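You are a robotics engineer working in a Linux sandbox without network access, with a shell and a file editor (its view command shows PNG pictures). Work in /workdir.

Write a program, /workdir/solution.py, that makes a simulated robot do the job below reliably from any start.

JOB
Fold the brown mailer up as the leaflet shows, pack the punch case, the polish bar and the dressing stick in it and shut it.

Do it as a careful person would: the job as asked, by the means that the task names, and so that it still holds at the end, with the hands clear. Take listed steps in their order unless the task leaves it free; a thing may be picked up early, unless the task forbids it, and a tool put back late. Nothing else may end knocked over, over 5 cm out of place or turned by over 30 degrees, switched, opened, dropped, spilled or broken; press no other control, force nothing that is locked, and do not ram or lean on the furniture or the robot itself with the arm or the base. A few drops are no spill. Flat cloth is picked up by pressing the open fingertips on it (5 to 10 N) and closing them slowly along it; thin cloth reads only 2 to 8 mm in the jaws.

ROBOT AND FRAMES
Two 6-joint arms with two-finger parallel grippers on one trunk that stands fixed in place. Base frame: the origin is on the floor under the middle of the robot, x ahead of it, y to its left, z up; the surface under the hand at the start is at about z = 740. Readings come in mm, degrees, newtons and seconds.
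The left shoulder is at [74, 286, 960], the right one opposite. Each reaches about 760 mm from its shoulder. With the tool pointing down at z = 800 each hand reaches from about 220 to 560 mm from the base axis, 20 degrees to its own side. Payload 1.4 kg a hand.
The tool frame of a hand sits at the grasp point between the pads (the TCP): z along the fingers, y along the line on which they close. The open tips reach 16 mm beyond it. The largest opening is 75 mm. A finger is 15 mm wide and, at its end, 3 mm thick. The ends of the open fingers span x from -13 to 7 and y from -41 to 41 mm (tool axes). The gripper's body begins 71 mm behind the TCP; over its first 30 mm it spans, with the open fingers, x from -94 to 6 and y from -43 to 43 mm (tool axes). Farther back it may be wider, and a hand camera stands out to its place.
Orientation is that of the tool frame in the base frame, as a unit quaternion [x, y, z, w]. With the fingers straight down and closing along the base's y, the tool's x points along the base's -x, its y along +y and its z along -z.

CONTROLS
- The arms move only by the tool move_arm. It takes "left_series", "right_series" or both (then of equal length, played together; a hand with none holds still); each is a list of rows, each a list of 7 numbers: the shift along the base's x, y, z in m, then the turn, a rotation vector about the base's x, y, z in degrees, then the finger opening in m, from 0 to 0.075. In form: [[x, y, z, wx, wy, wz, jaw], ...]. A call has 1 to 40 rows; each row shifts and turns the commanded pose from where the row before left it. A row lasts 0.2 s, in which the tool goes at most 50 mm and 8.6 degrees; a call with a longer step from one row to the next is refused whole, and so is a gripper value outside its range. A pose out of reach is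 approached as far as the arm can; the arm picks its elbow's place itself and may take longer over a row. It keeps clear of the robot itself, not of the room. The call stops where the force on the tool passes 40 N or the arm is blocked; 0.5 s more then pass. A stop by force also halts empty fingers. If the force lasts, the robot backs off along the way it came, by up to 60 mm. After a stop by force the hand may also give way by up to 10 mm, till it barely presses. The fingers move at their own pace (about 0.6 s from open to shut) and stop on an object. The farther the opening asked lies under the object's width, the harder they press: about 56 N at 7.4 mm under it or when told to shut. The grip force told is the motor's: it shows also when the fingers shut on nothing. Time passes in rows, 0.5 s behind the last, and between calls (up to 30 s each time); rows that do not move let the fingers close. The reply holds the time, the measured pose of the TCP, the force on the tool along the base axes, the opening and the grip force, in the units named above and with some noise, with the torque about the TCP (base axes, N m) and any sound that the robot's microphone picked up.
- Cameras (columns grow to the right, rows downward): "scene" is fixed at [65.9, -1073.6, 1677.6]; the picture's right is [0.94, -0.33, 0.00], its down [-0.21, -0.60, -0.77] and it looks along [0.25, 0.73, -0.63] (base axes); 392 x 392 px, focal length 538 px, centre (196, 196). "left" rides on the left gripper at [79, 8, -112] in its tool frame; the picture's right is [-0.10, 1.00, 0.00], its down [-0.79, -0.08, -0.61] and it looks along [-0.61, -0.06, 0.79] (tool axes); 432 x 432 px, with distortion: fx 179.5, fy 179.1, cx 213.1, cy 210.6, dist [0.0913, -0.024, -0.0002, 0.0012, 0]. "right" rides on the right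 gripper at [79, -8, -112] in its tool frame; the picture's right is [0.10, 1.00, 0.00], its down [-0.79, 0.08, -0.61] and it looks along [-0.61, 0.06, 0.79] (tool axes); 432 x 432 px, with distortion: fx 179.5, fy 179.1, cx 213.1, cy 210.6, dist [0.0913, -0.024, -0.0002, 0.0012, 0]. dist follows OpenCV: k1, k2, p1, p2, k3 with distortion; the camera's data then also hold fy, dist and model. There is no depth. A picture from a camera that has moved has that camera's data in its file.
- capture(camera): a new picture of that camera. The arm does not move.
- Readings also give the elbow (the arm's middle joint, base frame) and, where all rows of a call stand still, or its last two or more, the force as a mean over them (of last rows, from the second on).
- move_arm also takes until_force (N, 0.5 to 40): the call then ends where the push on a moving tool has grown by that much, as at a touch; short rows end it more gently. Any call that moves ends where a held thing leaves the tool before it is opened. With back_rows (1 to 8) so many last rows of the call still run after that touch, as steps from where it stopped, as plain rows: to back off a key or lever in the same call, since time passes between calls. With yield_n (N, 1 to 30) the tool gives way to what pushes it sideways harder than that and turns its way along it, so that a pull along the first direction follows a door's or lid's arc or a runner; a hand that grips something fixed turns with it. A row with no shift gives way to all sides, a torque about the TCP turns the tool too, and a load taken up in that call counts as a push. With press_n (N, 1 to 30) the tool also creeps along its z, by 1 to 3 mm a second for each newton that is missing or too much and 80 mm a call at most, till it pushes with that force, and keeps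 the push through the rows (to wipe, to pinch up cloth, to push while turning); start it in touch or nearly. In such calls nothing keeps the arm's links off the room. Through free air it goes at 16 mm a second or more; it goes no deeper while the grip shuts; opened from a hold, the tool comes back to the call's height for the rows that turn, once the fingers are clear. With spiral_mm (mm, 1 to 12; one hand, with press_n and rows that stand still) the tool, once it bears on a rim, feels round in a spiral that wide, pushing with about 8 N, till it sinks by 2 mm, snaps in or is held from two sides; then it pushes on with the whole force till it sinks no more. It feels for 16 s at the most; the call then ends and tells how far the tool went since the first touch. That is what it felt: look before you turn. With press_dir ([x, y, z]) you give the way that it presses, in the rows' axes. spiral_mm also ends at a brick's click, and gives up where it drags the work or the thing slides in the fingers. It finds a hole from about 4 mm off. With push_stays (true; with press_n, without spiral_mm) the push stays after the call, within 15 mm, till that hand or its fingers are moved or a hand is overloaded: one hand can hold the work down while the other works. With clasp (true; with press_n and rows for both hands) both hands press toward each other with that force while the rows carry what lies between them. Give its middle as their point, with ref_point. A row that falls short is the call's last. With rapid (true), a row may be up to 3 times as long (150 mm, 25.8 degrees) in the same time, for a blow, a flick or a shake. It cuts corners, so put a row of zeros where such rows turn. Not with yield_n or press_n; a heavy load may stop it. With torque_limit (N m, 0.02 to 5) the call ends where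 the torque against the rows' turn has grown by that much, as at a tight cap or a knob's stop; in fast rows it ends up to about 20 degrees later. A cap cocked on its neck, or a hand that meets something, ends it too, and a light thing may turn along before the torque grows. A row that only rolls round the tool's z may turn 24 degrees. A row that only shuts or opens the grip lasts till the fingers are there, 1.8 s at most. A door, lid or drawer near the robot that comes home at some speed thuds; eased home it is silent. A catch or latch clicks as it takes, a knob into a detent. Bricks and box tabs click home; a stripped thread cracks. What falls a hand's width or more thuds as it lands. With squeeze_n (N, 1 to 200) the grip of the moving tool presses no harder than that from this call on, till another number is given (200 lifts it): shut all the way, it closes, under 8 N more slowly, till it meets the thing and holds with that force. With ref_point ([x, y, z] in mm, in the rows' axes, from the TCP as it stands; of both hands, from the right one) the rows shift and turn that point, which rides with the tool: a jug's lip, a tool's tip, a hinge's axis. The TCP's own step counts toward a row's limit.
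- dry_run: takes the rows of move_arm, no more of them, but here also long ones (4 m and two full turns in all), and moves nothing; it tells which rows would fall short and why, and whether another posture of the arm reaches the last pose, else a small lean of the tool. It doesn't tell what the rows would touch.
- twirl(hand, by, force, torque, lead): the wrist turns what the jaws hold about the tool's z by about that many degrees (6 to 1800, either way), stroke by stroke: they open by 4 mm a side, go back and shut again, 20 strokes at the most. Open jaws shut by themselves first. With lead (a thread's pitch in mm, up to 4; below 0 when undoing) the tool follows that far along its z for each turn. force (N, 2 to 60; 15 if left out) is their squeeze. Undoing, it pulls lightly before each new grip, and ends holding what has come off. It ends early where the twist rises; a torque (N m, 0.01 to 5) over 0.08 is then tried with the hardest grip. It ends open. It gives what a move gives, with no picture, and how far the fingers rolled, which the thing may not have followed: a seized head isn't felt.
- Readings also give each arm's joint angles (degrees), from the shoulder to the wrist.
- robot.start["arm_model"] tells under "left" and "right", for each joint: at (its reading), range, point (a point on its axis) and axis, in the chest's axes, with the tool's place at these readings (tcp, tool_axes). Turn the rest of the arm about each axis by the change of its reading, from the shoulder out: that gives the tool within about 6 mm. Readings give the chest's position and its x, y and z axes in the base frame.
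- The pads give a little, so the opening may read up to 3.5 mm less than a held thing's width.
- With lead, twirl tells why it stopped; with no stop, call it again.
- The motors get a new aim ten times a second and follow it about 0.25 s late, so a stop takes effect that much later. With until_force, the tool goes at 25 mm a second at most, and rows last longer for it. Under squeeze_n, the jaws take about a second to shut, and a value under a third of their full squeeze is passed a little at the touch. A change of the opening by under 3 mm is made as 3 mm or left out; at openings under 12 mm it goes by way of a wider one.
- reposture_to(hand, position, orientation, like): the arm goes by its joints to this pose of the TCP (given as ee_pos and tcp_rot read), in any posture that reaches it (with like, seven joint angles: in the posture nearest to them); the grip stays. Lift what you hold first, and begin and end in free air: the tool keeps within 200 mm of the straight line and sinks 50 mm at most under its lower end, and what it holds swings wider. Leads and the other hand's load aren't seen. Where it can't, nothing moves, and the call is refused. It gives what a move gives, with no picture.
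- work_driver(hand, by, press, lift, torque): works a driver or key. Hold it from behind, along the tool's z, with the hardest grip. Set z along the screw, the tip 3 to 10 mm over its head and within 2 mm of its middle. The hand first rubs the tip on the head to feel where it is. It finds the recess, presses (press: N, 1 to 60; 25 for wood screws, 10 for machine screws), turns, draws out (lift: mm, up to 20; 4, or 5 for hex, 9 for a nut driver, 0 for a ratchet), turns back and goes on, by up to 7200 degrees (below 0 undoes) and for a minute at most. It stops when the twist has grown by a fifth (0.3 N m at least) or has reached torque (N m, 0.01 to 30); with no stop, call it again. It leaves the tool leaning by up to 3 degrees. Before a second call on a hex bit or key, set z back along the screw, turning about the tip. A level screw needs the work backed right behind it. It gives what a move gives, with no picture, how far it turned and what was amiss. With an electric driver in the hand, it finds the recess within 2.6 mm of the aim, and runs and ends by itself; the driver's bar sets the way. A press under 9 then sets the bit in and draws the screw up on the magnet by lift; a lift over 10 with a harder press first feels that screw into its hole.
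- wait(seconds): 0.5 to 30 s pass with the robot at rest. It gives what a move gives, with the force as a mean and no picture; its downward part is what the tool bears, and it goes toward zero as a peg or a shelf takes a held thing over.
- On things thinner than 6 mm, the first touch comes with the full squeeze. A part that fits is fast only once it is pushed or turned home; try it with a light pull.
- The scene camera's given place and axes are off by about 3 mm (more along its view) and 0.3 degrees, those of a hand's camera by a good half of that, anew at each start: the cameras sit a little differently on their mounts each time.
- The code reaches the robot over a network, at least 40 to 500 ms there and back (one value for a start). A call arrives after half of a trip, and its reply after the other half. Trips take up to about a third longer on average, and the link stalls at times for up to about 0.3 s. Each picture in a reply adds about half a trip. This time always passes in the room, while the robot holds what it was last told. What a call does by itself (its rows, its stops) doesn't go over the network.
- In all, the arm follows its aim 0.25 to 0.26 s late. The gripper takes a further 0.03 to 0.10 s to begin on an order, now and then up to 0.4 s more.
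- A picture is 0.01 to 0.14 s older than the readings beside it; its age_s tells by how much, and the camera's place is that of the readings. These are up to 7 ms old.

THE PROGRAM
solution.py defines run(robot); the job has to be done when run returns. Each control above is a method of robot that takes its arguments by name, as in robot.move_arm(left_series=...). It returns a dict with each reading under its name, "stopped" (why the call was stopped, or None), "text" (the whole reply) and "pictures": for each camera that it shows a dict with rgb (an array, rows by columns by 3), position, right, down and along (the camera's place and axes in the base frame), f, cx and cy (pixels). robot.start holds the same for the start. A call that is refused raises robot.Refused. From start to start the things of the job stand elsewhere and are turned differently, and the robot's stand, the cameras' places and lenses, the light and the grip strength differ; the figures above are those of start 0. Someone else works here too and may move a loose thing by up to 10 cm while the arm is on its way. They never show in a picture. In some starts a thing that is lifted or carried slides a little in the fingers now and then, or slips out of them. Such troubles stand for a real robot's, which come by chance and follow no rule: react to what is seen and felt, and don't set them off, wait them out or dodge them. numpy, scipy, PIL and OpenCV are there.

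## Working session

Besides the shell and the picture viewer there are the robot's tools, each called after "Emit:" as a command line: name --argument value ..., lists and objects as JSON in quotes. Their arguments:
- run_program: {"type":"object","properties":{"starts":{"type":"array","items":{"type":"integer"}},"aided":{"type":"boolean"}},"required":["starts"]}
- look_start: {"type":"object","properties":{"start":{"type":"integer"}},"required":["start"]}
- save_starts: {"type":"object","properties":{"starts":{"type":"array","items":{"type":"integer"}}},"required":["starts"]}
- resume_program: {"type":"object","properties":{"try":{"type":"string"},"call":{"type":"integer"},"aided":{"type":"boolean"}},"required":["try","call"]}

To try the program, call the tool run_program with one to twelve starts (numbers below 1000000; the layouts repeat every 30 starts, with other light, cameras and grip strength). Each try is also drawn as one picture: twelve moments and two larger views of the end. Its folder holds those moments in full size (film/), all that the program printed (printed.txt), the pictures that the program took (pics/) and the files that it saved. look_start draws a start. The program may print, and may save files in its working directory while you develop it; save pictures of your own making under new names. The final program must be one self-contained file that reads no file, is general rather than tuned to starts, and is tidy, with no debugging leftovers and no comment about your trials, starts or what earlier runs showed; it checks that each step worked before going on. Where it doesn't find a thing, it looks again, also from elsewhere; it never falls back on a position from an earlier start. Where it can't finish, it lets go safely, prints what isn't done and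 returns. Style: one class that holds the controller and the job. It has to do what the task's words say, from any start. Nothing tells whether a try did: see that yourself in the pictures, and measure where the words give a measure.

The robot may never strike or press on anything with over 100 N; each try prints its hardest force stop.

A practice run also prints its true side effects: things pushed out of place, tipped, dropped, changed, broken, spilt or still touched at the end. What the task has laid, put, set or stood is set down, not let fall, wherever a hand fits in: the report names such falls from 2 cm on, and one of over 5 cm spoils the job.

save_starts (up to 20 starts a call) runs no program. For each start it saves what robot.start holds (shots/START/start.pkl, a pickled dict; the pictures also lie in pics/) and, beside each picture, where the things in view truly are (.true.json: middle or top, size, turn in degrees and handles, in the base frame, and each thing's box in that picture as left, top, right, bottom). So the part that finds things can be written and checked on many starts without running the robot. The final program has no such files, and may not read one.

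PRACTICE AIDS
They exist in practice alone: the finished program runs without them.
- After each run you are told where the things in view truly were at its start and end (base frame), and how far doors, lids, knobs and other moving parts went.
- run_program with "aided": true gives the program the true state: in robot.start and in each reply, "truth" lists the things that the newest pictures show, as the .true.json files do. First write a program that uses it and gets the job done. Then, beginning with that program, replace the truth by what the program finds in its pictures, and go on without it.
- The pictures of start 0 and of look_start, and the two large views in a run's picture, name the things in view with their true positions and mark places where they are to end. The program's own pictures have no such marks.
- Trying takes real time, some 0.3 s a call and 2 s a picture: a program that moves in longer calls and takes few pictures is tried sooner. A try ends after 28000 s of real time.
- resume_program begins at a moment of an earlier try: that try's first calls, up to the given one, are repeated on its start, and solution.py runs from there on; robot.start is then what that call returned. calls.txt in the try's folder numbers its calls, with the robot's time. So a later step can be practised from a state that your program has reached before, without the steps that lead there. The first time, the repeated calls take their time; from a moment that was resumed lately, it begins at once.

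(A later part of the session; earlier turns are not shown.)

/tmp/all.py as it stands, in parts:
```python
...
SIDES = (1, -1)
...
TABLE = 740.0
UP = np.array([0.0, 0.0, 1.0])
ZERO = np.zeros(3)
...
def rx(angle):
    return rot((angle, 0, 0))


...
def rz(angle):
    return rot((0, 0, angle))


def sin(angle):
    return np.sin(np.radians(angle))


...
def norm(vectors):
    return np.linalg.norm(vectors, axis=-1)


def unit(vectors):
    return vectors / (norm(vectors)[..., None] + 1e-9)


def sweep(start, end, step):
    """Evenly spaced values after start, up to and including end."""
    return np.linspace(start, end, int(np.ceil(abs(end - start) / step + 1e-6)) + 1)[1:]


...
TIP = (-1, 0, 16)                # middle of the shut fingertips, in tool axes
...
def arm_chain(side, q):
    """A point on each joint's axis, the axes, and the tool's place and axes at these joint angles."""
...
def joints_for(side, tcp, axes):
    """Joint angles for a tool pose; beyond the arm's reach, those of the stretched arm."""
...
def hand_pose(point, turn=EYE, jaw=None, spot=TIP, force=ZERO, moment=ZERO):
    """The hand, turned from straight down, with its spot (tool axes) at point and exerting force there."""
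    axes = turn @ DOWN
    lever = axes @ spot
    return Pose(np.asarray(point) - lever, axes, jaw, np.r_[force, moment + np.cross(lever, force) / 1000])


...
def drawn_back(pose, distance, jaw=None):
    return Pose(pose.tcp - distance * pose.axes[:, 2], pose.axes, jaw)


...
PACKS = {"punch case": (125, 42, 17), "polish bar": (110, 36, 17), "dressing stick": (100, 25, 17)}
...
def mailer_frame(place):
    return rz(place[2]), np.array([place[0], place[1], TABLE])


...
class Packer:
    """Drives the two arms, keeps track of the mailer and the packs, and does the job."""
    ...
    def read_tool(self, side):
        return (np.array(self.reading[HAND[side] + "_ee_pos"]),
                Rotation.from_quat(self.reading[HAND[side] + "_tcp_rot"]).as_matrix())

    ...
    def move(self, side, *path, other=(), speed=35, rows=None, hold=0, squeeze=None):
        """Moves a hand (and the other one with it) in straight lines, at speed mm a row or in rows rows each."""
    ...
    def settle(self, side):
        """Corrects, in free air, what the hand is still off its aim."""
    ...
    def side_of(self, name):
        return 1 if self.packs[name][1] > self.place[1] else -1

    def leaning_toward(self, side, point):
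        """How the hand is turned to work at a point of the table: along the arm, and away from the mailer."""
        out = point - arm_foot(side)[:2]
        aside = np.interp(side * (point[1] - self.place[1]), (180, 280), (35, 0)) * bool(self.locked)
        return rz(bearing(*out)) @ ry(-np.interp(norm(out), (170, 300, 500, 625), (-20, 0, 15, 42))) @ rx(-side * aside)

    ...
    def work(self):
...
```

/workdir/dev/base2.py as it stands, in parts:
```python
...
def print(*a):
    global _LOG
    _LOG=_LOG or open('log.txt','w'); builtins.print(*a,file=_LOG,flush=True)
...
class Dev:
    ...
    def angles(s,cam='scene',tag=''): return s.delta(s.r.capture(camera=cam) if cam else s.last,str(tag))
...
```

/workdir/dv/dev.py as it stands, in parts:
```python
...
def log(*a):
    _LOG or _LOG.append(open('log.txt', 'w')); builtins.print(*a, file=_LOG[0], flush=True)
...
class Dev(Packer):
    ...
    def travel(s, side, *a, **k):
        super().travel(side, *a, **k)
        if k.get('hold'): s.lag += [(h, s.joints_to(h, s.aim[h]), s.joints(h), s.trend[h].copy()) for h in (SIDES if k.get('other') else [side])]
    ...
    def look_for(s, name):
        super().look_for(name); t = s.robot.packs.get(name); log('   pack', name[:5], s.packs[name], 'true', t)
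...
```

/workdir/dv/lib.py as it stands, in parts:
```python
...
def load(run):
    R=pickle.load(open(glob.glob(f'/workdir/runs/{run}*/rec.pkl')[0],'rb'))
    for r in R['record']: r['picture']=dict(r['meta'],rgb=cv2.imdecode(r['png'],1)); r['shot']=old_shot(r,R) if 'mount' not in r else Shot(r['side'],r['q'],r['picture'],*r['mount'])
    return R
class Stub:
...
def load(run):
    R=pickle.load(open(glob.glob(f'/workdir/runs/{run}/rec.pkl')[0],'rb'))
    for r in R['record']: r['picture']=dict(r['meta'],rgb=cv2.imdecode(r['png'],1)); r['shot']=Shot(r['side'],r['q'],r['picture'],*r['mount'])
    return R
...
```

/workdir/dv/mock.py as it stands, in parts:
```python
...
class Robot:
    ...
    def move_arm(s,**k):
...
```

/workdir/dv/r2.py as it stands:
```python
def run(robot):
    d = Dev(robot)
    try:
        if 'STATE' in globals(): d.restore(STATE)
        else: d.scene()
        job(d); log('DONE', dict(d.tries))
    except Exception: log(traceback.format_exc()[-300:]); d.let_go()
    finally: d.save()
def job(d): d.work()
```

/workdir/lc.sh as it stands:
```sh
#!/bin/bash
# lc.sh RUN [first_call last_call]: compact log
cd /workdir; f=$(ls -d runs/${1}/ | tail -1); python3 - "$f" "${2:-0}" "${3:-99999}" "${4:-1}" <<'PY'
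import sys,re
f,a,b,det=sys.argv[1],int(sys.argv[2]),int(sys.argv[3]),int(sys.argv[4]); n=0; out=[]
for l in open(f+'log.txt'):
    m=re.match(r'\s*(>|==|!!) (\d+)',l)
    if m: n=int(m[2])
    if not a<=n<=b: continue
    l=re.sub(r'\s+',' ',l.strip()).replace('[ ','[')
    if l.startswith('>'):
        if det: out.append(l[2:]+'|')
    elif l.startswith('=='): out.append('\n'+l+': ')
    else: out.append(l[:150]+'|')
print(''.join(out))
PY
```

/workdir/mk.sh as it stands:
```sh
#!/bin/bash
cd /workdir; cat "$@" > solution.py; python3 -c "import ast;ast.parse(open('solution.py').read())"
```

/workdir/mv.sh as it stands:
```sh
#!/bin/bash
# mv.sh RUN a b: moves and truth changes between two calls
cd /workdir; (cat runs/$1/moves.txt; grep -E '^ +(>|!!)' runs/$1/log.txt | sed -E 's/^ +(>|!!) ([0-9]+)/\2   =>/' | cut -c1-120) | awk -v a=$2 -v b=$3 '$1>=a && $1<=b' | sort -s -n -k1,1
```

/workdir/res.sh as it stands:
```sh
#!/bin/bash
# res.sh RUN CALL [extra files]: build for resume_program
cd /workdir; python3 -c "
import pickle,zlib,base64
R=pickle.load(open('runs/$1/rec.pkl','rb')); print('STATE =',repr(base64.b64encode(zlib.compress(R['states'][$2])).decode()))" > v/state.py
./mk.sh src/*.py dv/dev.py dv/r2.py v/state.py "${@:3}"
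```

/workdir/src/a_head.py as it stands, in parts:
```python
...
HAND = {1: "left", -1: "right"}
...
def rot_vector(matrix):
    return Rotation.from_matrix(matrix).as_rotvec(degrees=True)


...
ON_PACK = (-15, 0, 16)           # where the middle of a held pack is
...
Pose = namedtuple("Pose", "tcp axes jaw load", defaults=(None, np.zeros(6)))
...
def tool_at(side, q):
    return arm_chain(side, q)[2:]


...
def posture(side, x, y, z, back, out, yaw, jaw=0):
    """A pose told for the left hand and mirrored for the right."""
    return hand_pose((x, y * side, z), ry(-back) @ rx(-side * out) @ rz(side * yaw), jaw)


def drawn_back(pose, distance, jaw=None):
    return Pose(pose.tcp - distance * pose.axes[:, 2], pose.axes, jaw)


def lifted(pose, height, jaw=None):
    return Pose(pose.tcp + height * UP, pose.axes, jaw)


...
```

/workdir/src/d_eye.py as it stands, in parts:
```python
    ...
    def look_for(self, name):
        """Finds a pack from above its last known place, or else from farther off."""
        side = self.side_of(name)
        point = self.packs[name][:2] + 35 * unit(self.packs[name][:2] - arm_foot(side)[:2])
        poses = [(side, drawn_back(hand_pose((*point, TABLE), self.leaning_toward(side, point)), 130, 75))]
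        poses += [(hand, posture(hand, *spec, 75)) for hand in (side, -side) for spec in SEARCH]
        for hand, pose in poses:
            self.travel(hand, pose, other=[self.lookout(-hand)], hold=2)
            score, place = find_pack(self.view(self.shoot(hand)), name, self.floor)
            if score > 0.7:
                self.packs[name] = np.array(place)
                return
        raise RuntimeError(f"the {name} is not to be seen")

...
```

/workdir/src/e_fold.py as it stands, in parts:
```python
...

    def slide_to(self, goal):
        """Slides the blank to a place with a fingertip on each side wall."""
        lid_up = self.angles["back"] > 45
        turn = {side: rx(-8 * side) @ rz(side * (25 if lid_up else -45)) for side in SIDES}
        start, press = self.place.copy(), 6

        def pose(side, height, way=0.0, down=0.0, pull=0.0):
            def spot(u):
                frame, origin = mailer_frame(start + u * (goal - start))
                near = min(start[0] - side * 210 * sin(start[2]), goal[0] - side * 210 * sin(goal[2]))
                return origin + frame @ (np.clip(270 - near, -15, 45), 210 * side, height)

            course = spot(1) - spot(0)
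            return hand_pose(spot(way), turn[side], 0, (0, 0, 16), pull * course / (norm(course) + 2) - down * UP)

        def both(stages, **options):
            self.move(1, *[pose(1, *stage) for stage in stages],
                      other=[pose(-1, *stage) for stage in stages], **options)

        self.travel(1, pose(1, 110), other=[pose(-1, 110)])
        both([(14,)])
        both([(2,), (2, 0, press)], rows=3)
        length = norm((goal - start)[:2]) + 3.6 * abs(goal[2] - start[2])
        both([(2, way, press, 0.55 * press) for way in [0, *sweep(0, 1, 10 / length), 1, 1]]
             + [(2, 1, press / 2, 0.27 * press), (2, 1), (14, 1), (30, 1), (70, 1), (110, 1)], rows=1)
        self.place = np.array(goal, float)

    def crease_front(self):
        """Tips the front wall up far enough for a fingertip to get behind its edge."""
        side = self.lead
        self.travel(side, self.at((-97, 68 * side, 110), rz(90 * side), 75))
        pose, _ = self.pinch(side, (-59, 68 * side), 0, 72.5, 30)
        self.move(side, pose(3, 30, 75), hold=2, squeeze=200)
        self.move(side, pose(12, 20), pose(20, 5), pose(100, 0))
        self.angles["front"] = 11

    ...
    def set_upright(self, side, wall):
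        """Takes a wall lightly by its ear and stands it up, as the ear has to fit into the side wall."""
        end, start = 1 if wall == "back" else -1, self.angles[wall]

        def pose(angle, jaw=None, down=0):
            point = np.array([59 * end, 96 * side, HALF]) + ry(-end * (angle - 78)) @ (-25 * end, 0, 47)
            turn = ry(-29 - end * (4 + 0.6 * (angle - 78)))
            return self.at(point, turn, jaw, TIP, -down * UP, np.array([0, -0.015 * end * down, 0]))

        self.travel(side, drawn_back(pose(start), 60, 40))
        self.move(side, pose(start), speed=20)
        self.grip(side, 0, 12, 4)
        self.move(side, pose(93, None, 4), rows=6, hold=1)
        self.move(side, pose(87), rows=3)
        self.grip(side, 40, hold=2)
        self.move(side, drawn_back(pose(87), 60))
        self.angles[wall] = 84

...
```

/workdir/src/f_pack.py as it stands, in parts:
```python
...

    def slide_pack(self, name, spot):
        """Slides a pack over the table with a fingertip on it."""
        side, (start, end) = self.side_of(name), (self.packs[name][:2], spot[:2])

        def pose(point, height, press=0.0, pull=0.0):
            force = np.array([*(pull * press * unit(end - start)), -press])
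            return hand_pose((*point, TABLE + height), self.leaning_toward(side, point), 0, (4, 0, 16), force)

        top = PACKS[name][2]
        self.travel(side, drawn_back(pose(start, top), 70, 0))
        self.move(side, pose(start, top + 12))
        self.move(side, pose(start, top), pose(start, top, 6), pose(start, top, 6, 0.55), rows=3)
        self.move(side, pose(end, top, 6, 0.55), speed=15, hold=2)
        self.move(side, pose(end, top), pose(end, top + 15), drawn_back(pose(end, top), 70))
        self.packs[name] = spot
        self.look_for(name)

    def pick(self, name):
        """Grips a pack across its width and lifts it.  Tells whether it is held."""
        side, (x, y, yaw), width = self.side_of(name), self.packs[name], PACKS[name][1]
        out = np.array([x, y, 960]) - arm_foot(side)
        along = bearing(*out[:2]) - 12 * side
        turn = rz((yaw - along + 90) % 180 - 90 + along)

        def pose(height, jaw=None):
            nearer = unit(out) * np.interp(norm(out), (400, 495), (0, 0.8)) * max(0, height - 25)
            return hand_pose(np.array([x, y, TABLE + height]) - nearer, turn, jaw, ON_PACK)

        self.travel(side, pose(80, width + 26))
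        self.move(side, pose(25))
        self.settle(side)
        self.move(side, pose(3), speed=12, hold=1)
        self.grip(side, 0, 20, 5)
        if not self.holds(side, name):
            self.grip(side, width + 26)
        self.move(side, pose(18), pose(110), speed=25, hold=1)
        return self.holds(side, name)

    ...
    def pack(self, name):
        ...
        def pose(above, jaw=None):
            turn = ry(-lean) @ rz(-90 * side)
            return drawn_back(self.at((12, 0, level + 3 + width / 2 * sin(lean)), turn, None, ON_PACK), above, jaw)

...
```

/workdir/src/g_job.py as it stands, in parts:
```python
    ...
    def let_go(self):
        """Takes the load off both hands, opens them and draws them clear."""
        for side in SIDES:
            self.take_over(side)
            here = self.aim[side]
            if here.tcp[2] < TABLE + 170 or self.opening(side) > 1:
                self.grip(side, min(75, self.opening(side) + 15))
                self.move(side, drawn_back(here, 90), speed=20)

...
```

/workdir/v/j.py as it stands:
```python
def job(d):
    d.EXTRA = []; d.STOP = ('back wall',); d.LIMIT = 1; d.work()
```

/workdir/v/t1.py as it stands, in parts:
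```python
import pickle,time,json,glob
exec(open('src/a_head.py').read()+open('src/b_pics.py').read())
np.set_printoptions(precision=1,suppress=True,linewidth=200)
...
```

```bash
cd /workdir && ./mv.sh 074_start7 68 80 | cut -c1-200; python3 - <<'EOF'
exec(open('/workdir/dv/lib.py').read())
# joint torque -> force amplification along the slide
p=Packer(Stub(7)); p.place=np.array([408,-3,29.])
for pt in ((614.8,-173),(590,-230),(560,-300)):
    pt=np.array(pt); P=hand_pose((*pt,TABLE+17),p.leaning_toward(-1,pt),0,(4,0,16)); q=joints_for(-1,P.tcp,P.axes); pts,ax,tcp,_=arm_chain(-1,q)
    J=np.c_[np.cross(ax,(tcp-pts)/1000),ax]; print(q,np.linalg.inv(J)[:3].round(1).tolist())
EOF
```

```text
70 slide_pack:1254 r at[69 -241 80] e[0.6 0.5 -0.9] r[0 0 0] F[-8 1 -1] j0
71 slide_pack:1255 r at[102 -250 32] e[-2.1 -0.4 0.4] r[0 0 0] F[-3 1 2] j0
72 slide_pack:1256 r at[102 -250 20] e[-5.2 -3.4 -2.5] r[-1 1 0] F[7 0 7] j0
73 slide_pack:1257 r at[-54 -368 18] e[-24.3 -2.8 -20.4] r[0 5 0] F[-7 6 2] j0
74 slide_pack:1258 r at[-67 -359 86] e[-3.5 -2.8 -2.2] r[0 1 0] F[8 -5 -1] j0
75 look_for:791 r at[-62 -362 124] e[-2.8 -1.4 -6.2] r[0 1 0] F[0 0 -1] j75 l at[60 187 190] e[-2.3 2.6 -1.1] r[0 1 0] F[2 -1 1] j0
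77 withdraw:743 l at[60 187 190] e[-2.4 2.6 -1.1] r[0 1 0] F[2 -1 0] j0 r at[-125 -145 190] e[1.2 -0.7 -0.5] r[0 0 0] F[1 -2 0] j0
[12.9 59.5 65.3 25.2 90.  -0. ] [[-0.4, 4.4, -8.6, 4.3, -0.2, -0.4], [1.9, 1.0, -2.0, 1.0, 0.9, 1.6], [0.0, -1.7, -0.8, 2.6, -0.0, 0.0]]
[ 7.5 58.2 65.8 33.6 90.  -0. ] [[-0.3, 4.5, -8.7, 4.2, -0.1, -0.2], [1.9, 0.6, -1.1, 0.6, 0.7, 1.8], [-0.0, -1.7, -1.0, 2.7, -0.0, 0.0]]
[ 0.  57.5 66.  41.5 90.  -0. ] [[-0.0, 4.5, -8.7, 4.2, -0.0, -0.0], [2.0, 0.0, 0.0, 0.0, 0.5, 1.9], [-0.0, -1.6, -1.1, 2.7, -0.0, -0.0]]
```

```bash
cd /workdir && python3 - <<'EOF'
s=open('src/e_fold.py').read()
a=s.index("    def slide_to("); b=s.index("    def crease_front(")
s=s[:a]+'''    def slide_to(self, goal):
        """Slides the blank to a place with a fingertip on each side wall."""
        yaw, start, press = 25 if self.angles["back"] > 45 else -45, self.place.copy(), 6

        def pose(side, place, height=2, down=0.0, pull=ZERO):
            near = min(start[0] - side * 210 * sin(start[2]), goal[0] - side * 210 * sin(goal[2]))
            frame, origin = mailer_frame(place)
            return hand_pose(origin + frame @ (np.clip(270 - near, -15, 45), 210 * side, height),
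                             rx(-8 * side) @ rz(side * yaw), 0, TIP, pull - down * UP)

        def both(*stages, **options):
            self.move(1, *[pose(1, *stage) for stage in stages],
                      other=[pose(-1, *stage) for stage in stages], **options)

        def lag(side):
            here = self.pose(side)
            return (pose(side, goal).tcp + pose(side, goal).axes @ TIP - here.tcp - here.axes @ TIP) * (1, 1, 0)

        self.travel(1, pose(1, start, 110), other=[pose(-1, start, 110)])
        both((start, 14))
        both((start,), (start, 2, press), rows=3)
        pulls = {side: 0.55 * press * unit(lag(side)) * min(1, norm(lag(side)) / 6) for side in SIDES}
        ways = [0, *sweep(0, 1, 10 / max(norm(lag(side)) for side in SIDES))]
        for _ in range(4):
            paths = {side: [pose(side, start + way * (goal - start), 2, press, pulls[side]) for way in ways]
                     for side in SIDES}
            self.move(1, *paths[1], other=paths[-1], rows=1, hold=2)
            if max(norm(lag(side)) for side in SIDES) < 3:
                break
            pulls, ways = {side: pulls[side] + 0.13 * lag(side) for side in SIDES}, [1]
        both((goal, 2, press / 2), (goal,), (goal, 14), rows=2)
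        both((goal, 110))
        self.place = np.array(goal, float)

'''+s[b:]
open('src/e_fold.py','w').write(s)
s=open('src/f_pack.py').read()
a=s.index("    def slide_pack("); b=s.index("    def pick(")
s=s[:a]+'''    def slide_pack(self, name, spot):
        """Slides a pack over the table with a fingertip on it, a little behind its middle lest it tip."""
        side, way, top = self.side_of(name), unit(spot[:2] - self.packs[name][:2]), PACKS[name][2]
        start, end = self.packs[name][:2] - 4 * way, spot[:2] - 4 * way

        def pose(point, height, press=0.0, pull=0.0):
            turn = self.leaning_toward(side, point)
            corner = np.clip(-1 + 100 * turn[2, 0], -9, 7)
            return hand_pose((*point, TABLE + height), turn, 0, (corner, 0, 16), np.r_[pull * way, -press])

        self.travel(side, drawn_back(pose(start, top), 70, 0))
        self.move(side, pose(start, top + 10))
        self.settle(side)
        self.move(side, pose(start, top), pose(start, top, 5), pose(start, top, 5, 2), rows=3)
        for share in sweep(0, 1, 50 / norm(end - start)):
            point = start + share * (end - start)
            self.move(side, pose(point, top, 5, 2), speed=12)
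            if self.pose(side).tcp[2] < self.aim[side].tcp[2] - 10:
                break
        self.move(side, pose(point, top), pose(point, top + 15), drawn_back(pose(point, top), 70))
        self.packs[name] = np.r_[point, spot[2]]
        self.look_for(name)

'''+s[b:]
open('src/f_pack.py','w').write(s)
open('v/j.py','w').write('''def job(d):
    d.EXTRA = []; d.STOP = ('back wall',); d.LIMIT = 2; d.work()
''')
EOF
./mk.sh src/*.py dv/dev.py dv/r2.py v/j.py
```

```text
(no output)
```

Emit:
run_program --starts '[7]' --aided true

```text
start 7: the program ran to its end; ended at 398 s after 220 calls; force stops 0; side effects: none; picture: runs/075_start7/film.png
truly, at the start (base frame, mm): brown mailer middle [411.0, -13.0, 741.0], turned -62.0 degrees; punch case middle [592.0, 372.0, 748.0], turned -73.0 degrees; brown mailer inside top [414.0, -12.0, 743.0], turned -62.0 degrees; polish bar middle [364.0, -326.0, 748.0], turned 78.0 degrees; dressing stick middle [617.0, -187.0, 748.0], turned -50.0 degrees; brown mailer left outer wall middle [348.0, 106.0, 741.0], turned to -0.0 degrees (shut 90.0, open 0.0); brown mailer left wall top middle [329.0, 141.0, 741.0], turned to 0.0 degrees (shut 90.0, open 0.0); brown mailer left inner wall middle [311.0, 176.0, 741.0], turned to 0.0 degrees (shut 90.0, open 0.0); brown mailer left front ear middle [271.0, 50.0, 741.0], turned to -0.0 degrees (shut 90.0, open 0.0); brown mailer left back ear middle [437.0, 138.0, 741.0], turned to 0.0 degrees (shut 90.0, open 0.0); brown mailer right front ear middle [384.0, -165.0, 741.0], turned to -0.0 degrees (shut 90.0, open 0.0); brown mailer front wall middle [327.0, -58.0, 741.0], turned to -0.0 degrees (shut 90.0, open 0.0); brown mailer back wall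 middle [495.0, 31.0, 741.0], turned to -0.0 degrees (shut 90.0, open 0.0); brown mailer left lid wing middle [525.0, 176.0, 741.0], turned to 0.0 degrees (shut 90.0, open 0.0); brown mailer right wall top middle [493.0, -168.0, 741.0], turned to 0.0 degrees (shut 90.0, open 0.0); brown mailer right outer wall middle [474.0, -133.0, 741.0], turned to -0.0 degrees (shut 90.0, open 0.0)
truly, at the end (base frame, mm): brown mailer middle [404.0, -53.0, 742.0], turned -71.0 degrees; punch case middle [540.0, 350.0, 748.0], turned -75.0 degrees; brown mailer inside top [408.0, -52.0, 743.0], turned -71.0 degrees; polish bar middle [368.0, -389.0, 748.0], turned 78.0 degrees; dressing stick middle [537.0, -344.0, 748.0], turned -66.0 degrees; brown mailer right front ear middle [356.0, -199.0, 749.0], turned to 0.1 degrees (shut 90.0, open 0.0); brown mailer left inner wall middle [333.0, 149.0, 742.0], turned to 0.1 degrees (shut 90.0, open 0.0); brown mailer left wall top middle [346.0, 112.0, 742.0], turned to -0.1 degrees (shut 90.0, open 0.0); brown mailer right outer wall middle [449.0, -180.0, 742.0], turned to 0.1 degrees (shut 90.0, open 0.0); brown mailer right wall top middle [462.0, -218.0, 742.0], turned to -0.1 degrees (shut 90.0, open 0.0); brown mailer left outer wall middle [359.0, 74.0, 742.0], turned to 0.1 degrees (shut 90.0, open 0.0); brown mailer right inner wall middle [475.0, -255.0, 742.0], turned to 0.1 degrees (shut 90.0, open 0.0); brown mailer front wall middle [315.0, -84.0, 749.0], turned to 11.8 degrees (shut 90.0, open 0.0); brown mailer left back ear middle [453.0, 93.0, 742.0], turned to 0.1 degrees (shut 90.0, open 0.0); brown mailer left front ear middle [276.0, 30.0, 749.0], turned to 0.0 degrees (shut 90.0, open 0.0); brown mailer right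 back ear middle [533.0, -136.0, 742.0], turned to 0.0 degrees (shut 90.0, open 0.0)
truly, parts that move: brown mailer left outer wall turns from 90 (shut) to 0 (open) degrees: -0 at the start, -0 to 0.1 on the way, 0.1 at the end; brown mailer left wall top turns from 90 (shut) to 0 (open) degrees: 0 at the start, -0.1 to 0 on the way, -0.1 at the end; brown mailer left inner wall turns from 90 (shut) to 0 (open) degrees: 0 at the start, 0 to 0.1 on the way, 0.1 at the end; brown mailer left front ear turns from 90 (shut) to 0 (open) degrees: -0 at the start, -0 to -0 on the way, 0 at the end; brown mailer left back ear turns from 90 (shut) to 0 (open) degrees: 0 at the start, 0 to 0.1 on the way, 0.1 at the end; brown mailer right front ear turns from 90 (shut) to 0 (open) degrees: -0 at the start, -0 to 0.1 on the way, 0.1 at the end; brown mailer front wall turns from 90 (shut) to 0 (open) degrees: -0 at the start, -0 to 36.7 on the way, 11.8 at the end; brown mailer back wall turns from 90 (shut) to 0 (open) degrees: -0 at the start, -0.9 to -0 on the way, -0.1 at the end
```

```bash
cd /workdir; ./lc.sh 075_start7 0 999 0 | cut -c1-200 | tail -n +2; ./mv.sh 075_start7 70 160 | grep -v withdraw | cut -c1-170
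```

```text
== 47 t=96 slide the punch case: pack punch [530.9 363.5 107.3] true [540. 350. 748. -75. 0.]|look [408.7 -2.9 29. ] off truth [0.8 0.3 -0.1] moved [0.8 0.3 -0.1]|
== 62 t=118 slide the polish bar: pack polis [372.8 -379.9 79.3] true [368. -389. 748. 78. 0.]|look [408.4 -2.5 29. ] off truth [0.6 0.6 -0.1] moved [-0.3 0.4 0. ]|
== 77 t=140 slide the dressing stick: pack dress [569.6 -284.7 121.4] true [567. -298. 748. -60. 0.]|look [400.7 -3.5 25.5] off truth [0.8 0.9 0.5] moved [-7.7 -0.9 -3.5]|
== 95 t=167 slide the dressing stick: pack dress [544.3 -329.3 110.7] true [537. -344. 748. -66. 0.]|look [400.4 -3.5 25.5] off truth [0.5 0.8 0.5] moved [-0.3 -0.1 -0. ]|
== 113 t=197 slide the blank to where I crease the front wall: look [407.6 -35.5 22.7] off truth [0.1 0.7 -0.4] moved [2.6 4.5 0.7]|
== 126 t=219 crease the front wall: look [406.7 -35.8 22.6] off truth [0.2 0.4 0.5] moved [-0.9 -0.3 -0.1]|
== 142 t=250 raise the front wall: look [394.9 -44.6 20.2] off truth [0.3 0.8 0.1] moved [-11.8 -8.8 -2.4]|
== 165 t=294 raise the front wall: look [382.1 -54.5 17.2] off truth [0.3 0.2 0.1] moved [-12.8 -9.9 -3. ]|
== 191 t=342 slide the blank to where I crease the front wall: look [403.6 -41.8 20.9] off truth [1. 0.5 -0.2] moved [-1.4 -1.8 -1.1]|
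== 204 t=365 crease the front wall: look [402.1 -42.7 20.6] off truth [0.5 0.6 0.5] moved [-1.4 -1. -0.3]|
== 220 t=396 raise the front wall: DONE {'slide the punch case': 1, 'slide the polish bar': 1, 'slide the dressing stick': 2, 'slide the blank to where I crease the front wall': 2, 'cre|
70 slide_pack:1268 r at[-218 -318 17] e[-1.7 -4.6 -2.5] r[-1 0 -1] F[-1 3 2] j0
71 slide_pack:1271 r at[-219 -317 87] e[0.8 -3.6 -0.9] r[0 0 0] F[-1 0 -2] j0
72 look_for:791 r at[-202 -334 130] e[0.2 -2.4 -0.3] r[0 0 0] F[0 0 -1] j75 l at[60 187 190] e[-2.2 0. -0.1] r[0 1 0] F[1 -1 0] j0
78 slide_pack:1262 r at[73 -239 81] e[0.6 -0.6 0.9] r[0 0 0] F[3 -2 -1] j0
79 slide_pack:1263 r at[107 -249 31] e[-2.5 0.4 -1.2] r[0 1 0] F[-12 4 1] j0
80 settle:722 r at[107 -249 31] e[1.3 0.4 0.2] r[0 0 0] F[2 -1 1] j0
81 settle:722 r at[107 -249 31] e[-2. 0.6 -2.8] r[0 0 0] F[3 -1 0] j0
82 settle:722 r at[107 -249 31] e[-2.1 0.6 -2.5] r[0 0 0] F[-2 0 0] j0
83 settle:722 r at[107 -249 31] e[2.1 0.1 2.1] r[0 0 0] F[-2 1 1] j0
84 slide_pack:1265 r at[107 -249 21] e[-4. -1.4 -4.3] r[0 1 0] F[-1 1 4] j0
85 slide_pack:1268 r at[75 -274 20] e[-3.1 0.3 -4.5] r[0 1 0] F[-4 3 3] j0
86 slide_pack:1268 r at[43 -300 20] e[1.2 -0.3 -4. ] r[0 0 0] F[10 -2 2] j0
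86   => m=[403 -14  24]
87 slide_pack:1268 r at[11 -325 19] e[-5. -2.4 -4.3] r[0 1 -1] F[-3 2 2] j0
88 slide_pack:1268 r at[-21 -351 19] e[-19.9 -2. -14.7] r[0 4 -1] F[5 -3 -1] j0
89 slide_pack:1271 r at[-36 -342 87] e[-2.2 -4.3 0.4] r[-1 0 -1] F[4 -3 -2] j0
90 look_for:791 r at[-37 -341 121] e[0.3 -2.3 -1.7] r[0 0 -1] F[3 -2 0] j75 l at[60 187 190] e[-2.5 -0.1 -0.2] r[0 1 0] F[1 -1 0] j0
96 slide_pack:1262 r at[22 -319 86] e[-2.7 -1.6 -0.2] r[0 0 0] F[6 -3 -1] j0
97 slide_pack:1263 r at[42 -328 29] e[-4.1 -0.7 0. ] r[0 0 0] F[-8 4 1] j0
98 settle:722 r at[42 -328 29] e[2.3 -3. 0.9] r[0 0 0] F[-5 2 0] j0
99 settle:722 r at[42 -328 29] e[1.8 -1.3 1.1] r[0 0 0] F[10 -5 -1] j0
100 settle:722 r at[42 -328 29] e[-0.2 1. -1. ] r[0 0 0] F[1 -1 0] j0
101 settle:722 r at[42 -328 29] e[0.3 0.1 -1. ] r[0 0 0] F[7 -4 1] j0
102 slide_pack:1265 r at[42 -328 19] e[-1.9 -0.4 -3.4] r[0 1 0] F[4 0 6] j0
103 slide_pack:1268 r at[15 -343 19] e[1.9 0.7 -4. ] r[0 0 0] F[-1 3 3] j0
104 slide_pack:1268 r at[-11 -359 19] e[1.9 -0.7 -3.5] r[0 0 0] F[6 -2 4] j0
105 slide_pack:1271 r at[-26 -351 87] e[2.6 0.2 -1.6] r[0 0 0] F[6 -3 0] j0
106 look_for:791 r at[-23 -353 124] e[0.9 -0. -2.7] r[0 0 0] F[2 0 0] j75 l at[56 188 190] e[-2.8 -0.3 -0.1] r[0 1 0] F[2 -1 1] j0
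108 look_for:791 r at[-167 -348 210] e[-1.9 -1.4 -2.2] r[0 0 0] F[1 0 0] j75 l at[56 188 190] e[-2.9 -0.2 0. ] r[0 1 0] F[1 0 -1] j0
114 slide_to:892 l at[-15 210 110] e[0.4 0.3 -0.7] r[0 0 0] F[0 -1 0] j0 r at[-15 -210 110] e[-1.2 -0.5 -1.5] r[0 0 0] F[-7 1 -2] j0
115 slide_to:893 l at[-15 210 14] e[0.5 0.6 0.3] r[0 0 0] F[0 0 2] j0 r at[-15 -210 14] e[-1.6 -0.2 0.3] r[0 0 0] F[1 0 1] j0
116 slide_to:894 l at[-15 210 2] e[-1. 2. -1.1] r[0 0 0] F[0 1 8] j0 r at[-15 -210 2] e[-1.3 0. -1.5] r[0 0 0] F[-2 1 7] j0
117 slide_to:900 l at[-14 176 2] e[1.6 -1.3 -0.5] r[0 0 0] F[-1 4 6] j0 r at[-39 -244 2] e[0.3 -6.5 -1.9] r[-2 0 0] F[3 1 5] j0
117   => m=[410 -46  22]
118 slide_to:900 l at[-14 176 2] e[1.6 -1.5 -0.4] r[0 0 0] F[0 2 5] j0 r at[-39 -244 2] e[-0. -6.3 -1.9] r[-2 0 0] F[2 1 6] j0
119 slide_to:900 l at[-14 176 2] e[1.6 -1.4 -0.5] r[0 0 0] F[1 2 6] j0 r at[-39 -244 2] e[-0.2 -5.9 -1.7] r[-1 0 0] F[3 1 5] j0
120 slide_to:900 l at[-14 176 2] e[1.4 -1.4 -0.6] r[0 0 0] F[2 1 6] j0 r at[-39 -244 2] e[-0.7 -5.2 -1.7] r[-1 0 0] F[0 1 5] j0
121 slide_to:904 l at[-14 176 14] e[1. 0.8 -1.7] r[1 0 0] F[0 1 -2] j0 r at[-39 -244 14] e[-0. -2.9 -1.9] r[-1 0 0] F[-1 1 -2] j0
122 slide_to:905 l at[-14 176 110] e[1.3 -0.1 -0.1] r[1 0 0] F[-1 1 -2] j0 r at[-39 -244 110] e[-0.5 -2.7 -0.2] r[-1 0 0] F[0 0 -2] j0
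127 crease_front:911 r at[-97 -68 110] e[-1.3 0.5 -3.3] r[0 0 0] F[1 -2 2] j75
128 pinch:863 r at[-99 -68 28] e[1. 0.8 -1.4] r[0 0 0] F[0 0 1] j75
129 pinch:864 r at[-99 -68 6] e[-0.6 0.9 -2.7] r[0 0 0] F[-1 -1 1] j75
130 settle:722 r at[-99 -68 6] e[-3.4 0.5 -2.6] r[0 0 0] F[2 0 -1] j75
131 settle:722 r at[-99 -68 6] e[0.6 -1.3 0.2] r[0 0 0] F[0 0 -2] j75
132 settle:722 r at[-99 -68 6] e[0. 0.9 0.4] r[0 0 0] F[2 -1 0] j75
133 settle:722 r at[-99 -68 6] e[-1.8 -0.7 -1.2] r[0 0 0] F[0 -1 0] j75
134 pinch:866 r at[-99 -68 -2] e[-4.4 -2.8 0.6] r[-1 1 0] F[2 0 20] j75
135 pinch:867 r at[-99 -68 5] e[-0.7 -1.2 0. ] r[-1 0 0] F[-4 0 16] j65
135   => front=8
136 pinch:869 r at[-94 -68 19] e[1.7 -0.4 -1. ] r[0 -1 0] F[-7 0 13] j65
136   => front=31
137 crease_front:913 r at[-94 -68 22] e[-0.5 -0.2 -0.5] r[0 0 0] F[3 0 -1] j75
137   => front=10
138 crease_front:914 r at[-99 -68 100] e[0.3 1.3 0.3] r[0 0 0] F[6 -1 0] j75
143 raise_front:933 r at[-101 -68 93] e[-1.3 -0.9 -3.4] r[0 0 0] F[1 -1 1] j0 l at[20 110 130] e[-2.1 0.3 -3.9] r[0 0 0] F[0 1 1] j0
144 raise_front:934 r at[-101 -68 15] e[-0.3 -0.8 -3.7] r[0 0 0] F[0 0 1] j0
145 raise_front:935 r at[-101 -68 3] e[3.6 -0.5 -0.9] r[0 -1 0] F[0 0 2] j74
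145   => front=4 m=[397 -55  19]
146 hold_down:837 l at[36 -5 117] e[-0.9 0.3 -0.8] r[0 0 0] F[-4 6 0] j0
147 hold_down:838 l at[36 -5 10] e[-2.1 0.3 -1.2] r[0 0 0] F[0 2 2] j0
148 settle:722 l at[36 -5 10] e[0.4 -0. -0.1] r[0 0 0] F[-4 4 1] j0
149 hold_down:840 l at[36 -5 2] e[-1.8 4.1 -8.2] r[2 0 0] F[-1 -2 19] j0
149   => front=0
150 settle:722 r at[-101 -68 3] e[2.8 -0.2 -0.3] r[0 -1 0] F[3 -1 0] j74
151 settle:722 r at[-101 -68 3] e[2.1 0.3 0.4] r[0 0 0] F[-2 0 1] j74
152 settle:722 r at[-101 -68 3] e[2.2 0.4 0.1] r[0 0 0] F[3 -1 1] j74
153 settle:722 r at[-101 -68 3] e[1.6 -0.2 0. ] r[0 0 0] F[2 0 1] j74
154 raise_front:938 r at[-93 -68 3] e[24.9 -0.2 5.6] r[0 -5 -1] F[-3 0 0] j74
154   => front=7
155 raise_front:939 r at[-53 -68 60] e[18.4 -1.5 2.2] r[0 -4 -1] F[-2 1 1] j28
156 raise_front:940 r at[-4 -68 44] e[21.9 -3.6 -4.5] r[-1 -5 -1] F[-4 0 0] j28
157 raise_front:941 r at[-3 -68 43] e[-4.5 -6.4 -19.1] r[-2 1 -1] F[-2 0 1] j28
158 raise_front:942 l at[36 -5 117] e[0.4 1.5 -0.5] r[0 0 0] F[1 -3 -2] j0
159 raise_front:943 r at[6 -68 31] e[-16.7 -9.2 -29.6] r[-3 4 0] F[-4 0 8] j28
160 raise_front:944 r at[-12 -68 51] e[-11. -4.1 -15.6] r[-2 2 0] F[4 0 -3] j28
```

```bash
cd /workdir && python3 - <<'EOF'
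s=open('src/a_head.py').read()
s=s.replace('''def drawn_back(pose, distance, jaw=None):
    return Pose(pose.tcp - distance * pose.axes[:, 2], pose.axes, jaw)


def lifted(pose, height, jaw=None):
    return Pose(pose.tcp + height * UP, pose.axes, jaw)
''','''def drawn_back(pose, distance):
    return Pose(pose.tcp - distance * pose.axes[:, 2], pose.axes, pose.jaw)


def lifted(pose, height):
    return Pose(pose.tcp + height * UP, pose.axes, pose.jaw)
''')
open('src/a_head.py','w').write(s)
def sub(f,*pairs):
    s=open(f).read()
    for a,b in zip(pairs[::2],pairs[1::2]):
        assert a in s,(f,a); s=s.replace(a,b)
    open(f,'w').write(s)
sub('src/d_eye.py',"self.leaning_toward(side, point)), 130, 75))]","self.leaning_toward(side, point), 75), 130))]")
sub('src/e_fold.py',"drawn_back(pose(start), 60, 40)","drawn_back(pose(start, 40), 60)")
sub('src/f_pack.py',"drawn_back(pose(start, top), 70, 0)","drawn_back(pose(start, top), 70)","turn, None, ON_PACK), above, jaw)","turn, jaw, ON_PACK), above)")
sub('src/g_job.py',"self.move(side, drawn_back(here, 90), speed=20)","self.move(side, drawn_back(self.aim[side], 90), speed=20)")
open('v/sub.py','w').write('''def sub(f,*pairs):
    f='/workdir/'+f; s=open(f).read()
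    for a,b in zip(pairs[::2],pairs[1::2]):
        assert a in s,(f,a); s=s.replace(a,b)
    open(f,'w').write(s)
def put(f,first,after,text):
    f='/workdir/'+f; s=open(f).read(); a=s.index(first); b=s.index(after,a+1) if after else len(s); open(f,'w').write(s[:a]+text+s[b:])
''')
EOF
grep -n "drawn_back(.*, [0-9]*, [0-9]*)\b" src/*.py | head; cat > v/j.py <<'EOF'
def job(d):
    out = []
    def cmd(qs, hold=0):
        rows = {}
        for s in SIDES:
            rows[HAND[s] + '_series'] = r = []
            for dq in qs + qs[-1:] * hold:
                tcp, ax = tool_at(s, q0[s] + dq); r.append([*(tcp - d.sent[s][0]) / 1000, *rot_vector(ax @ d.sent[s][1].T), 0]); d.sent[s] = tcp, ax
        d.reading = d.robot.move_arm(**rows)
        out.append((tag, qs[-1], hold, [joints_for(s, *d.read_tool(s)) - q0[s] for s in SIDES]))
    one = np.ones(6)
    for P in ({1: posture(1, 300, 150, 800, 0, 0, 90), -1: posture(-1, 550, 250, 800, 25, 0, 0)}, {1: posture(1, 420, 180, 810, 20, 30, 40), -1: posture(-1, 300, 120, 790, 0, 0, -60)}):
        d.travel(1, P[1], other=[P[-1]], hold=1); q0 = {s: joints_for(s, *P[s][:2]) for s in SIDES}
        tag = 'step'; cmd([-2 * one] * 2)
        for a in (-1, -0.5, 0, 0, 0.1, 0.2, 0.4, 0.2, 0, -0.2, -0.4, -0.6, -0.4, 0.2, 0.4, -0.2, -0.4): cmd([a * one], 1)
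        tag = 'wait'; cmd([-0.4 * one], 15)
        for per, decay in ((1, 0.85), (2, 0.8), (1, 0.92)):
            for sg in (1, -1):
                tag = f'dither{per},{decay}'; cmd([2 * sg * one] * 2); n = int(np.log(0.15) / np.log(decay))
                cmd([1.2 * sg * (-decay) ** k * one for k in range(1, n + 1) for _ in range(per)] + [0 * one])
    pickle.dump(out, open('fr.pkl', 'wb'))
EOF
./res.sh 075_start7 113 v/j.py
```

```text
(no output)
```

Emit:
resume_program --try "075_start7" --call 113 --aided true

```text
start 7: the program ran to its end; ended at 211 s after 6 calls; force stops 0; side effects: none; picture: runs/076_start7/film.png
truly, at the start (base frame, mm): brown mailer middle [411.0, -13.0, 741.0], turned -62.0 degrees; punch case middle [592.0, 372.0, 748.0], turned -73.0 degrees; brown mailer inside top [414.0, -12.0, 743.0], turned -62.0 degrees; polish bar middle [364.0, -326.0, 748.0], turned 78.0 degrees; dressing stick middle [617.0, -187.0, 748.0], turned -50.0 degrees; brown mailer left outer wall middle [348.0, 106.0, 741.0], turned to -0.0 degrees (shut 90.0, open 0.0); brown mailer left wall top middle [329.0, 141.0, 741.0], turned to 0.0 degrees (shut 90.0, open 0.0); brown mailer left inner wall middle [311.0, 176.0, 741.0], turned to 0.0 degrees (shut 90.0, open 0.0); brown mailer left front ear middle [271.0, 50.0, 741.0], turned to -0.0 degrees (shut 90.0, open 0.0); brown mailer left back ear middle [437.0, 138.0, 741.0], turned to 0.0 degrees (shut 90.0, open 0.0); brown mailer right front ear middle [384.0, -165.0, 741.0], turned to -0.0 degrees (shut 90.0, open 0.0); brown mailer front wall middle [327.0, -58.0, 741.0], turned to -0.0 degrees (shut 90.0, open 0.0); brown mailer back wall middle [495.0, 31.0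, 741.0], turned to -0.0 degrees (shut 90.0, open 0.0); brown mailer left lid wing middle [525.0, 176.0, 741.0], turned to 0.0 degrees (shut 90.0, open 0.0); brown mailer right wall top middle [493.0, -168.0, 741.0], turned to 0.0 degrees (shut 90.0, open 0.0); brown mailer right outer wall middle [474.0, -133.0, 741.0], turned to -0.0 degrees (shut 90.0, open 0.0)
truly, at the end (base frame, mm): brown mailer middle [403.0, -14.0, 741.0], turned -66.0 degrees; punch case middle [540.0, 350.0, 748.0], turned -75.0 degrees; brown mailer inside top [407.0, -12.0, 743.0], turned -66.0 degrees; polish bar middle [368.0, -389.0, 748.0], turned 78.0 degrees; dressing stick middle [537.0, -344.0, 748.0], turned -66.0 degrees; brown mailer right inner wall middle [491.0, -209.0, 742.0], turned to -0.0 degrees (shut 90.0, open 0.0); brown mailer left wall top middle [331.0, 145.0, 742.0], turned to -0.0 degrees (shut 90.0, open 0.0); brown mailer left inner wall middle [315.0, 181.0, 742.0], turned to -0.0 degrees (shut 90.0, open 0.0); brown mailer left outer wall middle [347.0, 109.0, 742.0], turned to 0.0 degrees (shut 90.0, open 0.0); brown mailer right wall top middle [475.0, -173.0, 742.0], turned to -0.0 degrees (shut 90.0, open 0.0); brown mailer left front ear middle [267.0, 58.0, 742.0], turned to 0.0 degrees (shut 90.0, open 0.0); brown mailer right outer wall middle [459.0, -137.0, 742.0], turned to 0.0 degrees (shut 90.0, open 0.0); brown mailer left back ear middle [439.0, 135.0, 742.0], turned to 0.0 degrees (shut 90.0, open 0.0); brown mailer right front ear middle [367.0, -163.0, 741.0], turned to 0.0 degrees (shut 90.0, open 0.0); brown mailer right back ear middle [539.0, -86.0, 742.0], turned to 0.0 degrees (shut 90.0, open 0.0); brown mailer front wall middle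 [316.0, -53.0, 741.0], turned to 0.0 degrees (shut 90.0, open 0.0)
truly, parts that move: brown mailer left outer wall turns from 90 (shut) to 0 (open) degrees: -0 at the start, -0 to -0 on the way, 0 at the end; brown mailer left wall top turns from 90 (shut) to 0 (open) degrees: 0 at the start, 0 to 0 on the way, -0 at the end; brown mailer left inner wall turns from 90 (shut) to 0 (open) degrees: 0 at the start, 0 to 0 on the way, -0 at the end; brown mailer left front ear turns from 90 (shut) to 0 (open) degrees: -0 at the start, -0 to -0 on the way, 0 at the end; brown mailer left back ear turns from 90 (shut) to 0 (open) degrees: 0 at the start, 0 to 0 on the way, 0 at the end; brown mailer right front ear turns from 90 (shut) to 0 (open) degrees: -0 at the start, -0 to -0 on the way, 0 at the end; brown mailer front wall turns from 90 (shut) to 0 (open) degrees: -0 at the start, -0 to -0 on the way, 0 at the end; brown mailer back wall turns from 90 (shut) to 0 (open) degrees: -0 at the start, -0 to -0 on the way, -0 at the end
```

```bash
cd /workdir; ls runs | tail -1; python3 - <<'EOF'
import pickle,glob,numpy as np
np.set_printoptions(precision=2,suppress=True,linewidth=200)
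O=pickle.load(open(sorted(glob.glob('runs/*/fr.pkl'))[-1],'rb'))
for t,q,h,r in O[:31]: print(t,f'{q[0]:5.1f}',' '.join(f'{v*100:4.0f}' for v in r[0]),'|',' '.join(f'{v*100:4.0f}' for v in r[1])) if abs(q[0])<1.5 else 0
EOF
```

```text
076_start7Traceback (most recent call last):
  File "<stdin>", line 3, in <module>
IndexError: list index out of range
```

```bash
cd /workdir && tail -5 runs/076_start7/log.txt | cut -c1-300
```

```text
           ~~~~~~~~~~~~^^
Refused: row 1 steps farther than a row can; nothing moved
```

```bash
cd /workdir && python3 - <<'EOF'
exec(open('v/sub.py').read())
sub('v/j.py',"tag = 'step'; cmd([-2 * one] * 2)","tag = 'step'; cmd([-one, -1.5 * one])","cmd([2 * sg * one] * 2); n","cmd([0.8 * sg * one, 1.5 * sg * one]); n","1.2 * sg * (-decay)","0.9 * sg * (-decay)","np.log(0.15)","np.log(0.2)")
EOF
./res.sh 075_start7 113 v/j.py
```

```text
(no output)
```

Emit:
resume_program --try "075_start7" --call 113

```text
start 7: the program ran to its end; ended at 325 s after 64 calls; force stops 0; side effects: none; picture: runs/077_start7/film.png
truly, at the start (base frame, mm): brown mailer middle [411.0, -13.0, 741.0], turned -62.0 degrees; punch case middle [592.0, 372.0, 748.0], turned -73.0 degrees; brown mailer inside top [414.0, -12.0, 743.0], turned -62.0 degrees; polish bar middle [364.0, -326.0, 748.0], turned 78.0 degrees; dressing stick middle [617.0, -187.0, 748.0], turned -50.0 degrees; brown mailer left outer wall middle [348.0, 106.0, 741.0], turned to -0.0 degrees (shut 90.0, open 0.0); brown mailer left wall top middle [329.0, 141.0, 741.0], turned to 0.0 degrees (shut 90.0, open 0.0); brown mailer left inner wall middle [311.0, 176.0, 741.0], turned to 0.0 degrees (shut 90.0, open 0.0); brown mailer left front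 ear middle [271.0, 50.0, 741.0], turned to -0.0 degrees (shut 90.0, open 0.0); brown mailer left back ear middle [437.0, 138.0, 741.0], turned to 0.0 degrees (shut 90.0, open 0.0); brown mailer right front ear middle [384.0, -165.0, 741.0], turned to -0.0 degrees (shut 90.0, open 0.0); brown mailer front wall middle [327.0, -58.0, 741.0], turned to -0.0 degrees (shut 90.0, open 0.0); brown mailer back wall middle [495.0, 31.0, 741.0], turned to -0.0 degrees (shut 90.0, open 0.0); brown mailer left lid wing middle [525.0, 176.0, 741.0], turned to 0.0 degrees (shut 90.0, open 0.0); brown mailer right wall top middle [493.0, -168.0, 741.0], turned to 0.0 degrees (shut 90.0, open 0.0); brown mailer right outer wall middle [474.0, -133.0, 741.0], turned to -0.0 degrees (shut 90.0, open 0.0)
truly, at the end (base frame, mm): brown mailer middle [403.0, -14.0, 741.0], turned -66.0 degrees; punch case middle [540.0, 350.0, 748.0], turned -75.0 degrees; brown mailer inside top [407.0, -12.0, 743.0], turned -66.0 degrees; polish bar middle [368.0, -389.0, 748.0], turned 78.0 degrees; dressing stick middle [537.0, -344.0, 748.0], turned -66.0 degrees; brown mailer left back ear middle [439.0, 135.0, 742.0], turned to 0.0 degrees (shut 90.0, open 0.0); brown mailer front wall middle [316.0, -53.0, 741.0], turned to 0.0 degrees (shut 90.0, open 0.0); brown mailer right front ear middle [367.0, -163.0, 741.0], turned to 0.0 degrees (shut 90.0, open 0.0); brown mailer left wall top middle [331.0, 145.0, 742.0], turned to -0.0 degrees (shut 90.0, open 0.0); brown mailer left inner wall middle [315.0, 181.0, 742.0], turned to -0.0 degrees (shut 90.0, open 0.0); brown mailer left outer wall middle [347.0, 109.0, 742.0], turned to 0.0 degrees (shut 90.0, open 0.0); brown mailer left lid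 wing middle [528.0, 168.0, 742.0], turned to 0.0 degrees (shut 90.0, open 0.0); brown mailer right outer wall middle [459.0, -137.0, 742.0], turned to 0.0 degrees (shut 90.0, open 0.0); brown mailer left front ear middle [267.0, 58.0, 742.0], turned to 0.0 degrees (shut 90.0, open 0.0); brown mailer back wall middle [490.0, 25.0, 741.0], turned to -0.0 degrees (shut 90.0, open 0.0); brown mailer right wall top middle [475.0, -173.0, 742.0], turned to -0.0 degrees (shut 90.0, open 0.0)
truly, parts that move: brown mailer left outer wall turns from 90 (shut) to 0 (open) degrees: -0 at the start, -0 to -0 on the way, 0 at the end; brown mailer left wall top turns from 90 (shut) to 0 (open) degrees: 0 at the start, 0 to 0 on the way, -0 at the end; brown mailer left inner wall turns from 90 (shut) to 0 (open) degrees: 0 at the start, 0 to 0 on the way, -0 at the end; brown mailer left front ear turns from 90 (shut) to 0 (open) degrees: -0 at the start, -0 to -0 on the way, 0 at the end; brown mailer left back ear turns from 90 (shut) to 0 (open) degrees: 0 at the start, 0 to 0 on the way, 0 at the end; brown mailer right front ear turns from 90 (shut) to 0 (open) degrees: -0 at the start, -0 to -0 on the way, 0 at the end; brown mailer front wall turns from 90 (shut) to 0 (open) degrees: -0 at the start, -0 to -0 on the way, 0 at the end; brown mailer back wall turns from 90 (shut) to 0 (open) degrees: -0 at the start, -0 to -0 on the way, -0 at the end
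```

```bash
cd /workdir; ls runs | tail -1; python3 - <<'EOF'
import pickle,glob,numpy as np
np.set_printoptions(precision=2,suppress=True,linewidth=200)
O=pickle.load(open(sorted(glob.glob('runs/*/fr.pkl'))[-1],'rb'))
for i,(t,q,h,r) in enumerate(O): print(t,f'{q[0]:5.1f}',' '.join(f'{v*100:4.0f}' for v in r[0]),'|',' '.join(f'{v*100:4.0f}' for v in r[1])) if abs(q[0])<1.5 and (i<31 or t!='step') else 0
EOF
```

```text
077_start7
step  -1.0 -122 -149 -123  -97 -126 -109 | -118 -113  -85 -125  -97 -126
step  -0.5  -76  -80  -62  -64  -70  -59 |  -57  -77  -60  -76  -52  -61
step   0.0  -31  -49  -19  -11  -18  -31 |  -14  -37   13  -56  -26  -33
step   0.0  -31  -49  -19  -11  -18  -31 |  -12  -36   23  -44  -27  -31
step   0.1    7  -36   -7   17    3    7 |   -2  -23   31  -15    3    9
step   0.2    7  -23   21   13    4    7 |    9  -12   32  -16   -5   22
step   0.4   32   -6   37   29   35   24 |   37   15   47    6   42   29
step   0.2   26   -8   38   20   31   26 |   21   11   58   -4   25   18
step   0.0   -1   -5   41   -0    2   -1 |   16    9   24  -10   41   20
step  -0.2    0  -17   13  -25   13    0 |   -3    8  -23    7   -3  -14
step  -0.4  -15   -7   -2  -49  -10  -15 |  -27    2  -22  -22  -16  -13
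step  -0.6  -32  -39  -36  -91  -16  -32 |  -36    0  -71  -20  -34  -54
step  -0.4  -15  -40  -32  -79  -22  -31 |  -11  -14    0  -91  -25  -43
step   0.2    9  -19   49  -19    4    9 |   -2   -0    4    0   -1   -2
step   0.4   48    4   63   -7   35   32 |   21   -4   56    1   12    8
step  -0.2   18   -2  -16   -7    3   10 |   -7   -8   58  -46   -6  -17
step  -0.4  -21  -11  -19  -34  -25  -29 |  -22   -6   -7  -43  -15  -20
wait  -0.4  -20  -10  -24  -31  -25  -20 |  -23   -4  -15  -36  -13  -10
dither1,0.85   0.0  -12   -2   -1   -7   -4    5 |    7   49  -22   -8   12    5
dither1,0.85   0.0   22  -10    4   23   19   22 |    4   13   33  -41    6   26
dither2,0.8   0.0   24   -7   29  -37    7    8 |   -3   14   -1   -6   21   -7
dither2,0.8   0.0    4  -13   -1   31   19  -12 |  -17   17    6   29    4    7
dither1,0.92   0.0    8   -8  -13    2   17    8 |    1   10    7  -35    5   11
dither1,0.92   0.0   26   -2  -19   35   30   27 |   -4   -3   21  -25   10   -6
wait  -0.4  -20  -31   -3  -46  -18  -14 |  -29   18  -37  -43  -25  -29
dither1,0.85   0.0   -4    5   10   -9   -5   -5 |   11   -2   42  -61   15    1
dither1,0.85   0.0   -1   -1   36  -43    0    1 |   14   -9   18   -7   11   23
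dither2,0.8   0.0    0    6   15  -59  -14    2 |  -18    8   22  -50   15   -8
dither2,0.8   0.0   21   -4   43  -28   14   23 |   17   21   -2   -2   32   27
dither1,0.92   0.0  -12   20    2  -14   -5   -2 |    5   14   34  -69   15   -5
dither1,0.92   0.0   12  -10   30  -28    4   -2 |    3   26   11  -10   19   28
```

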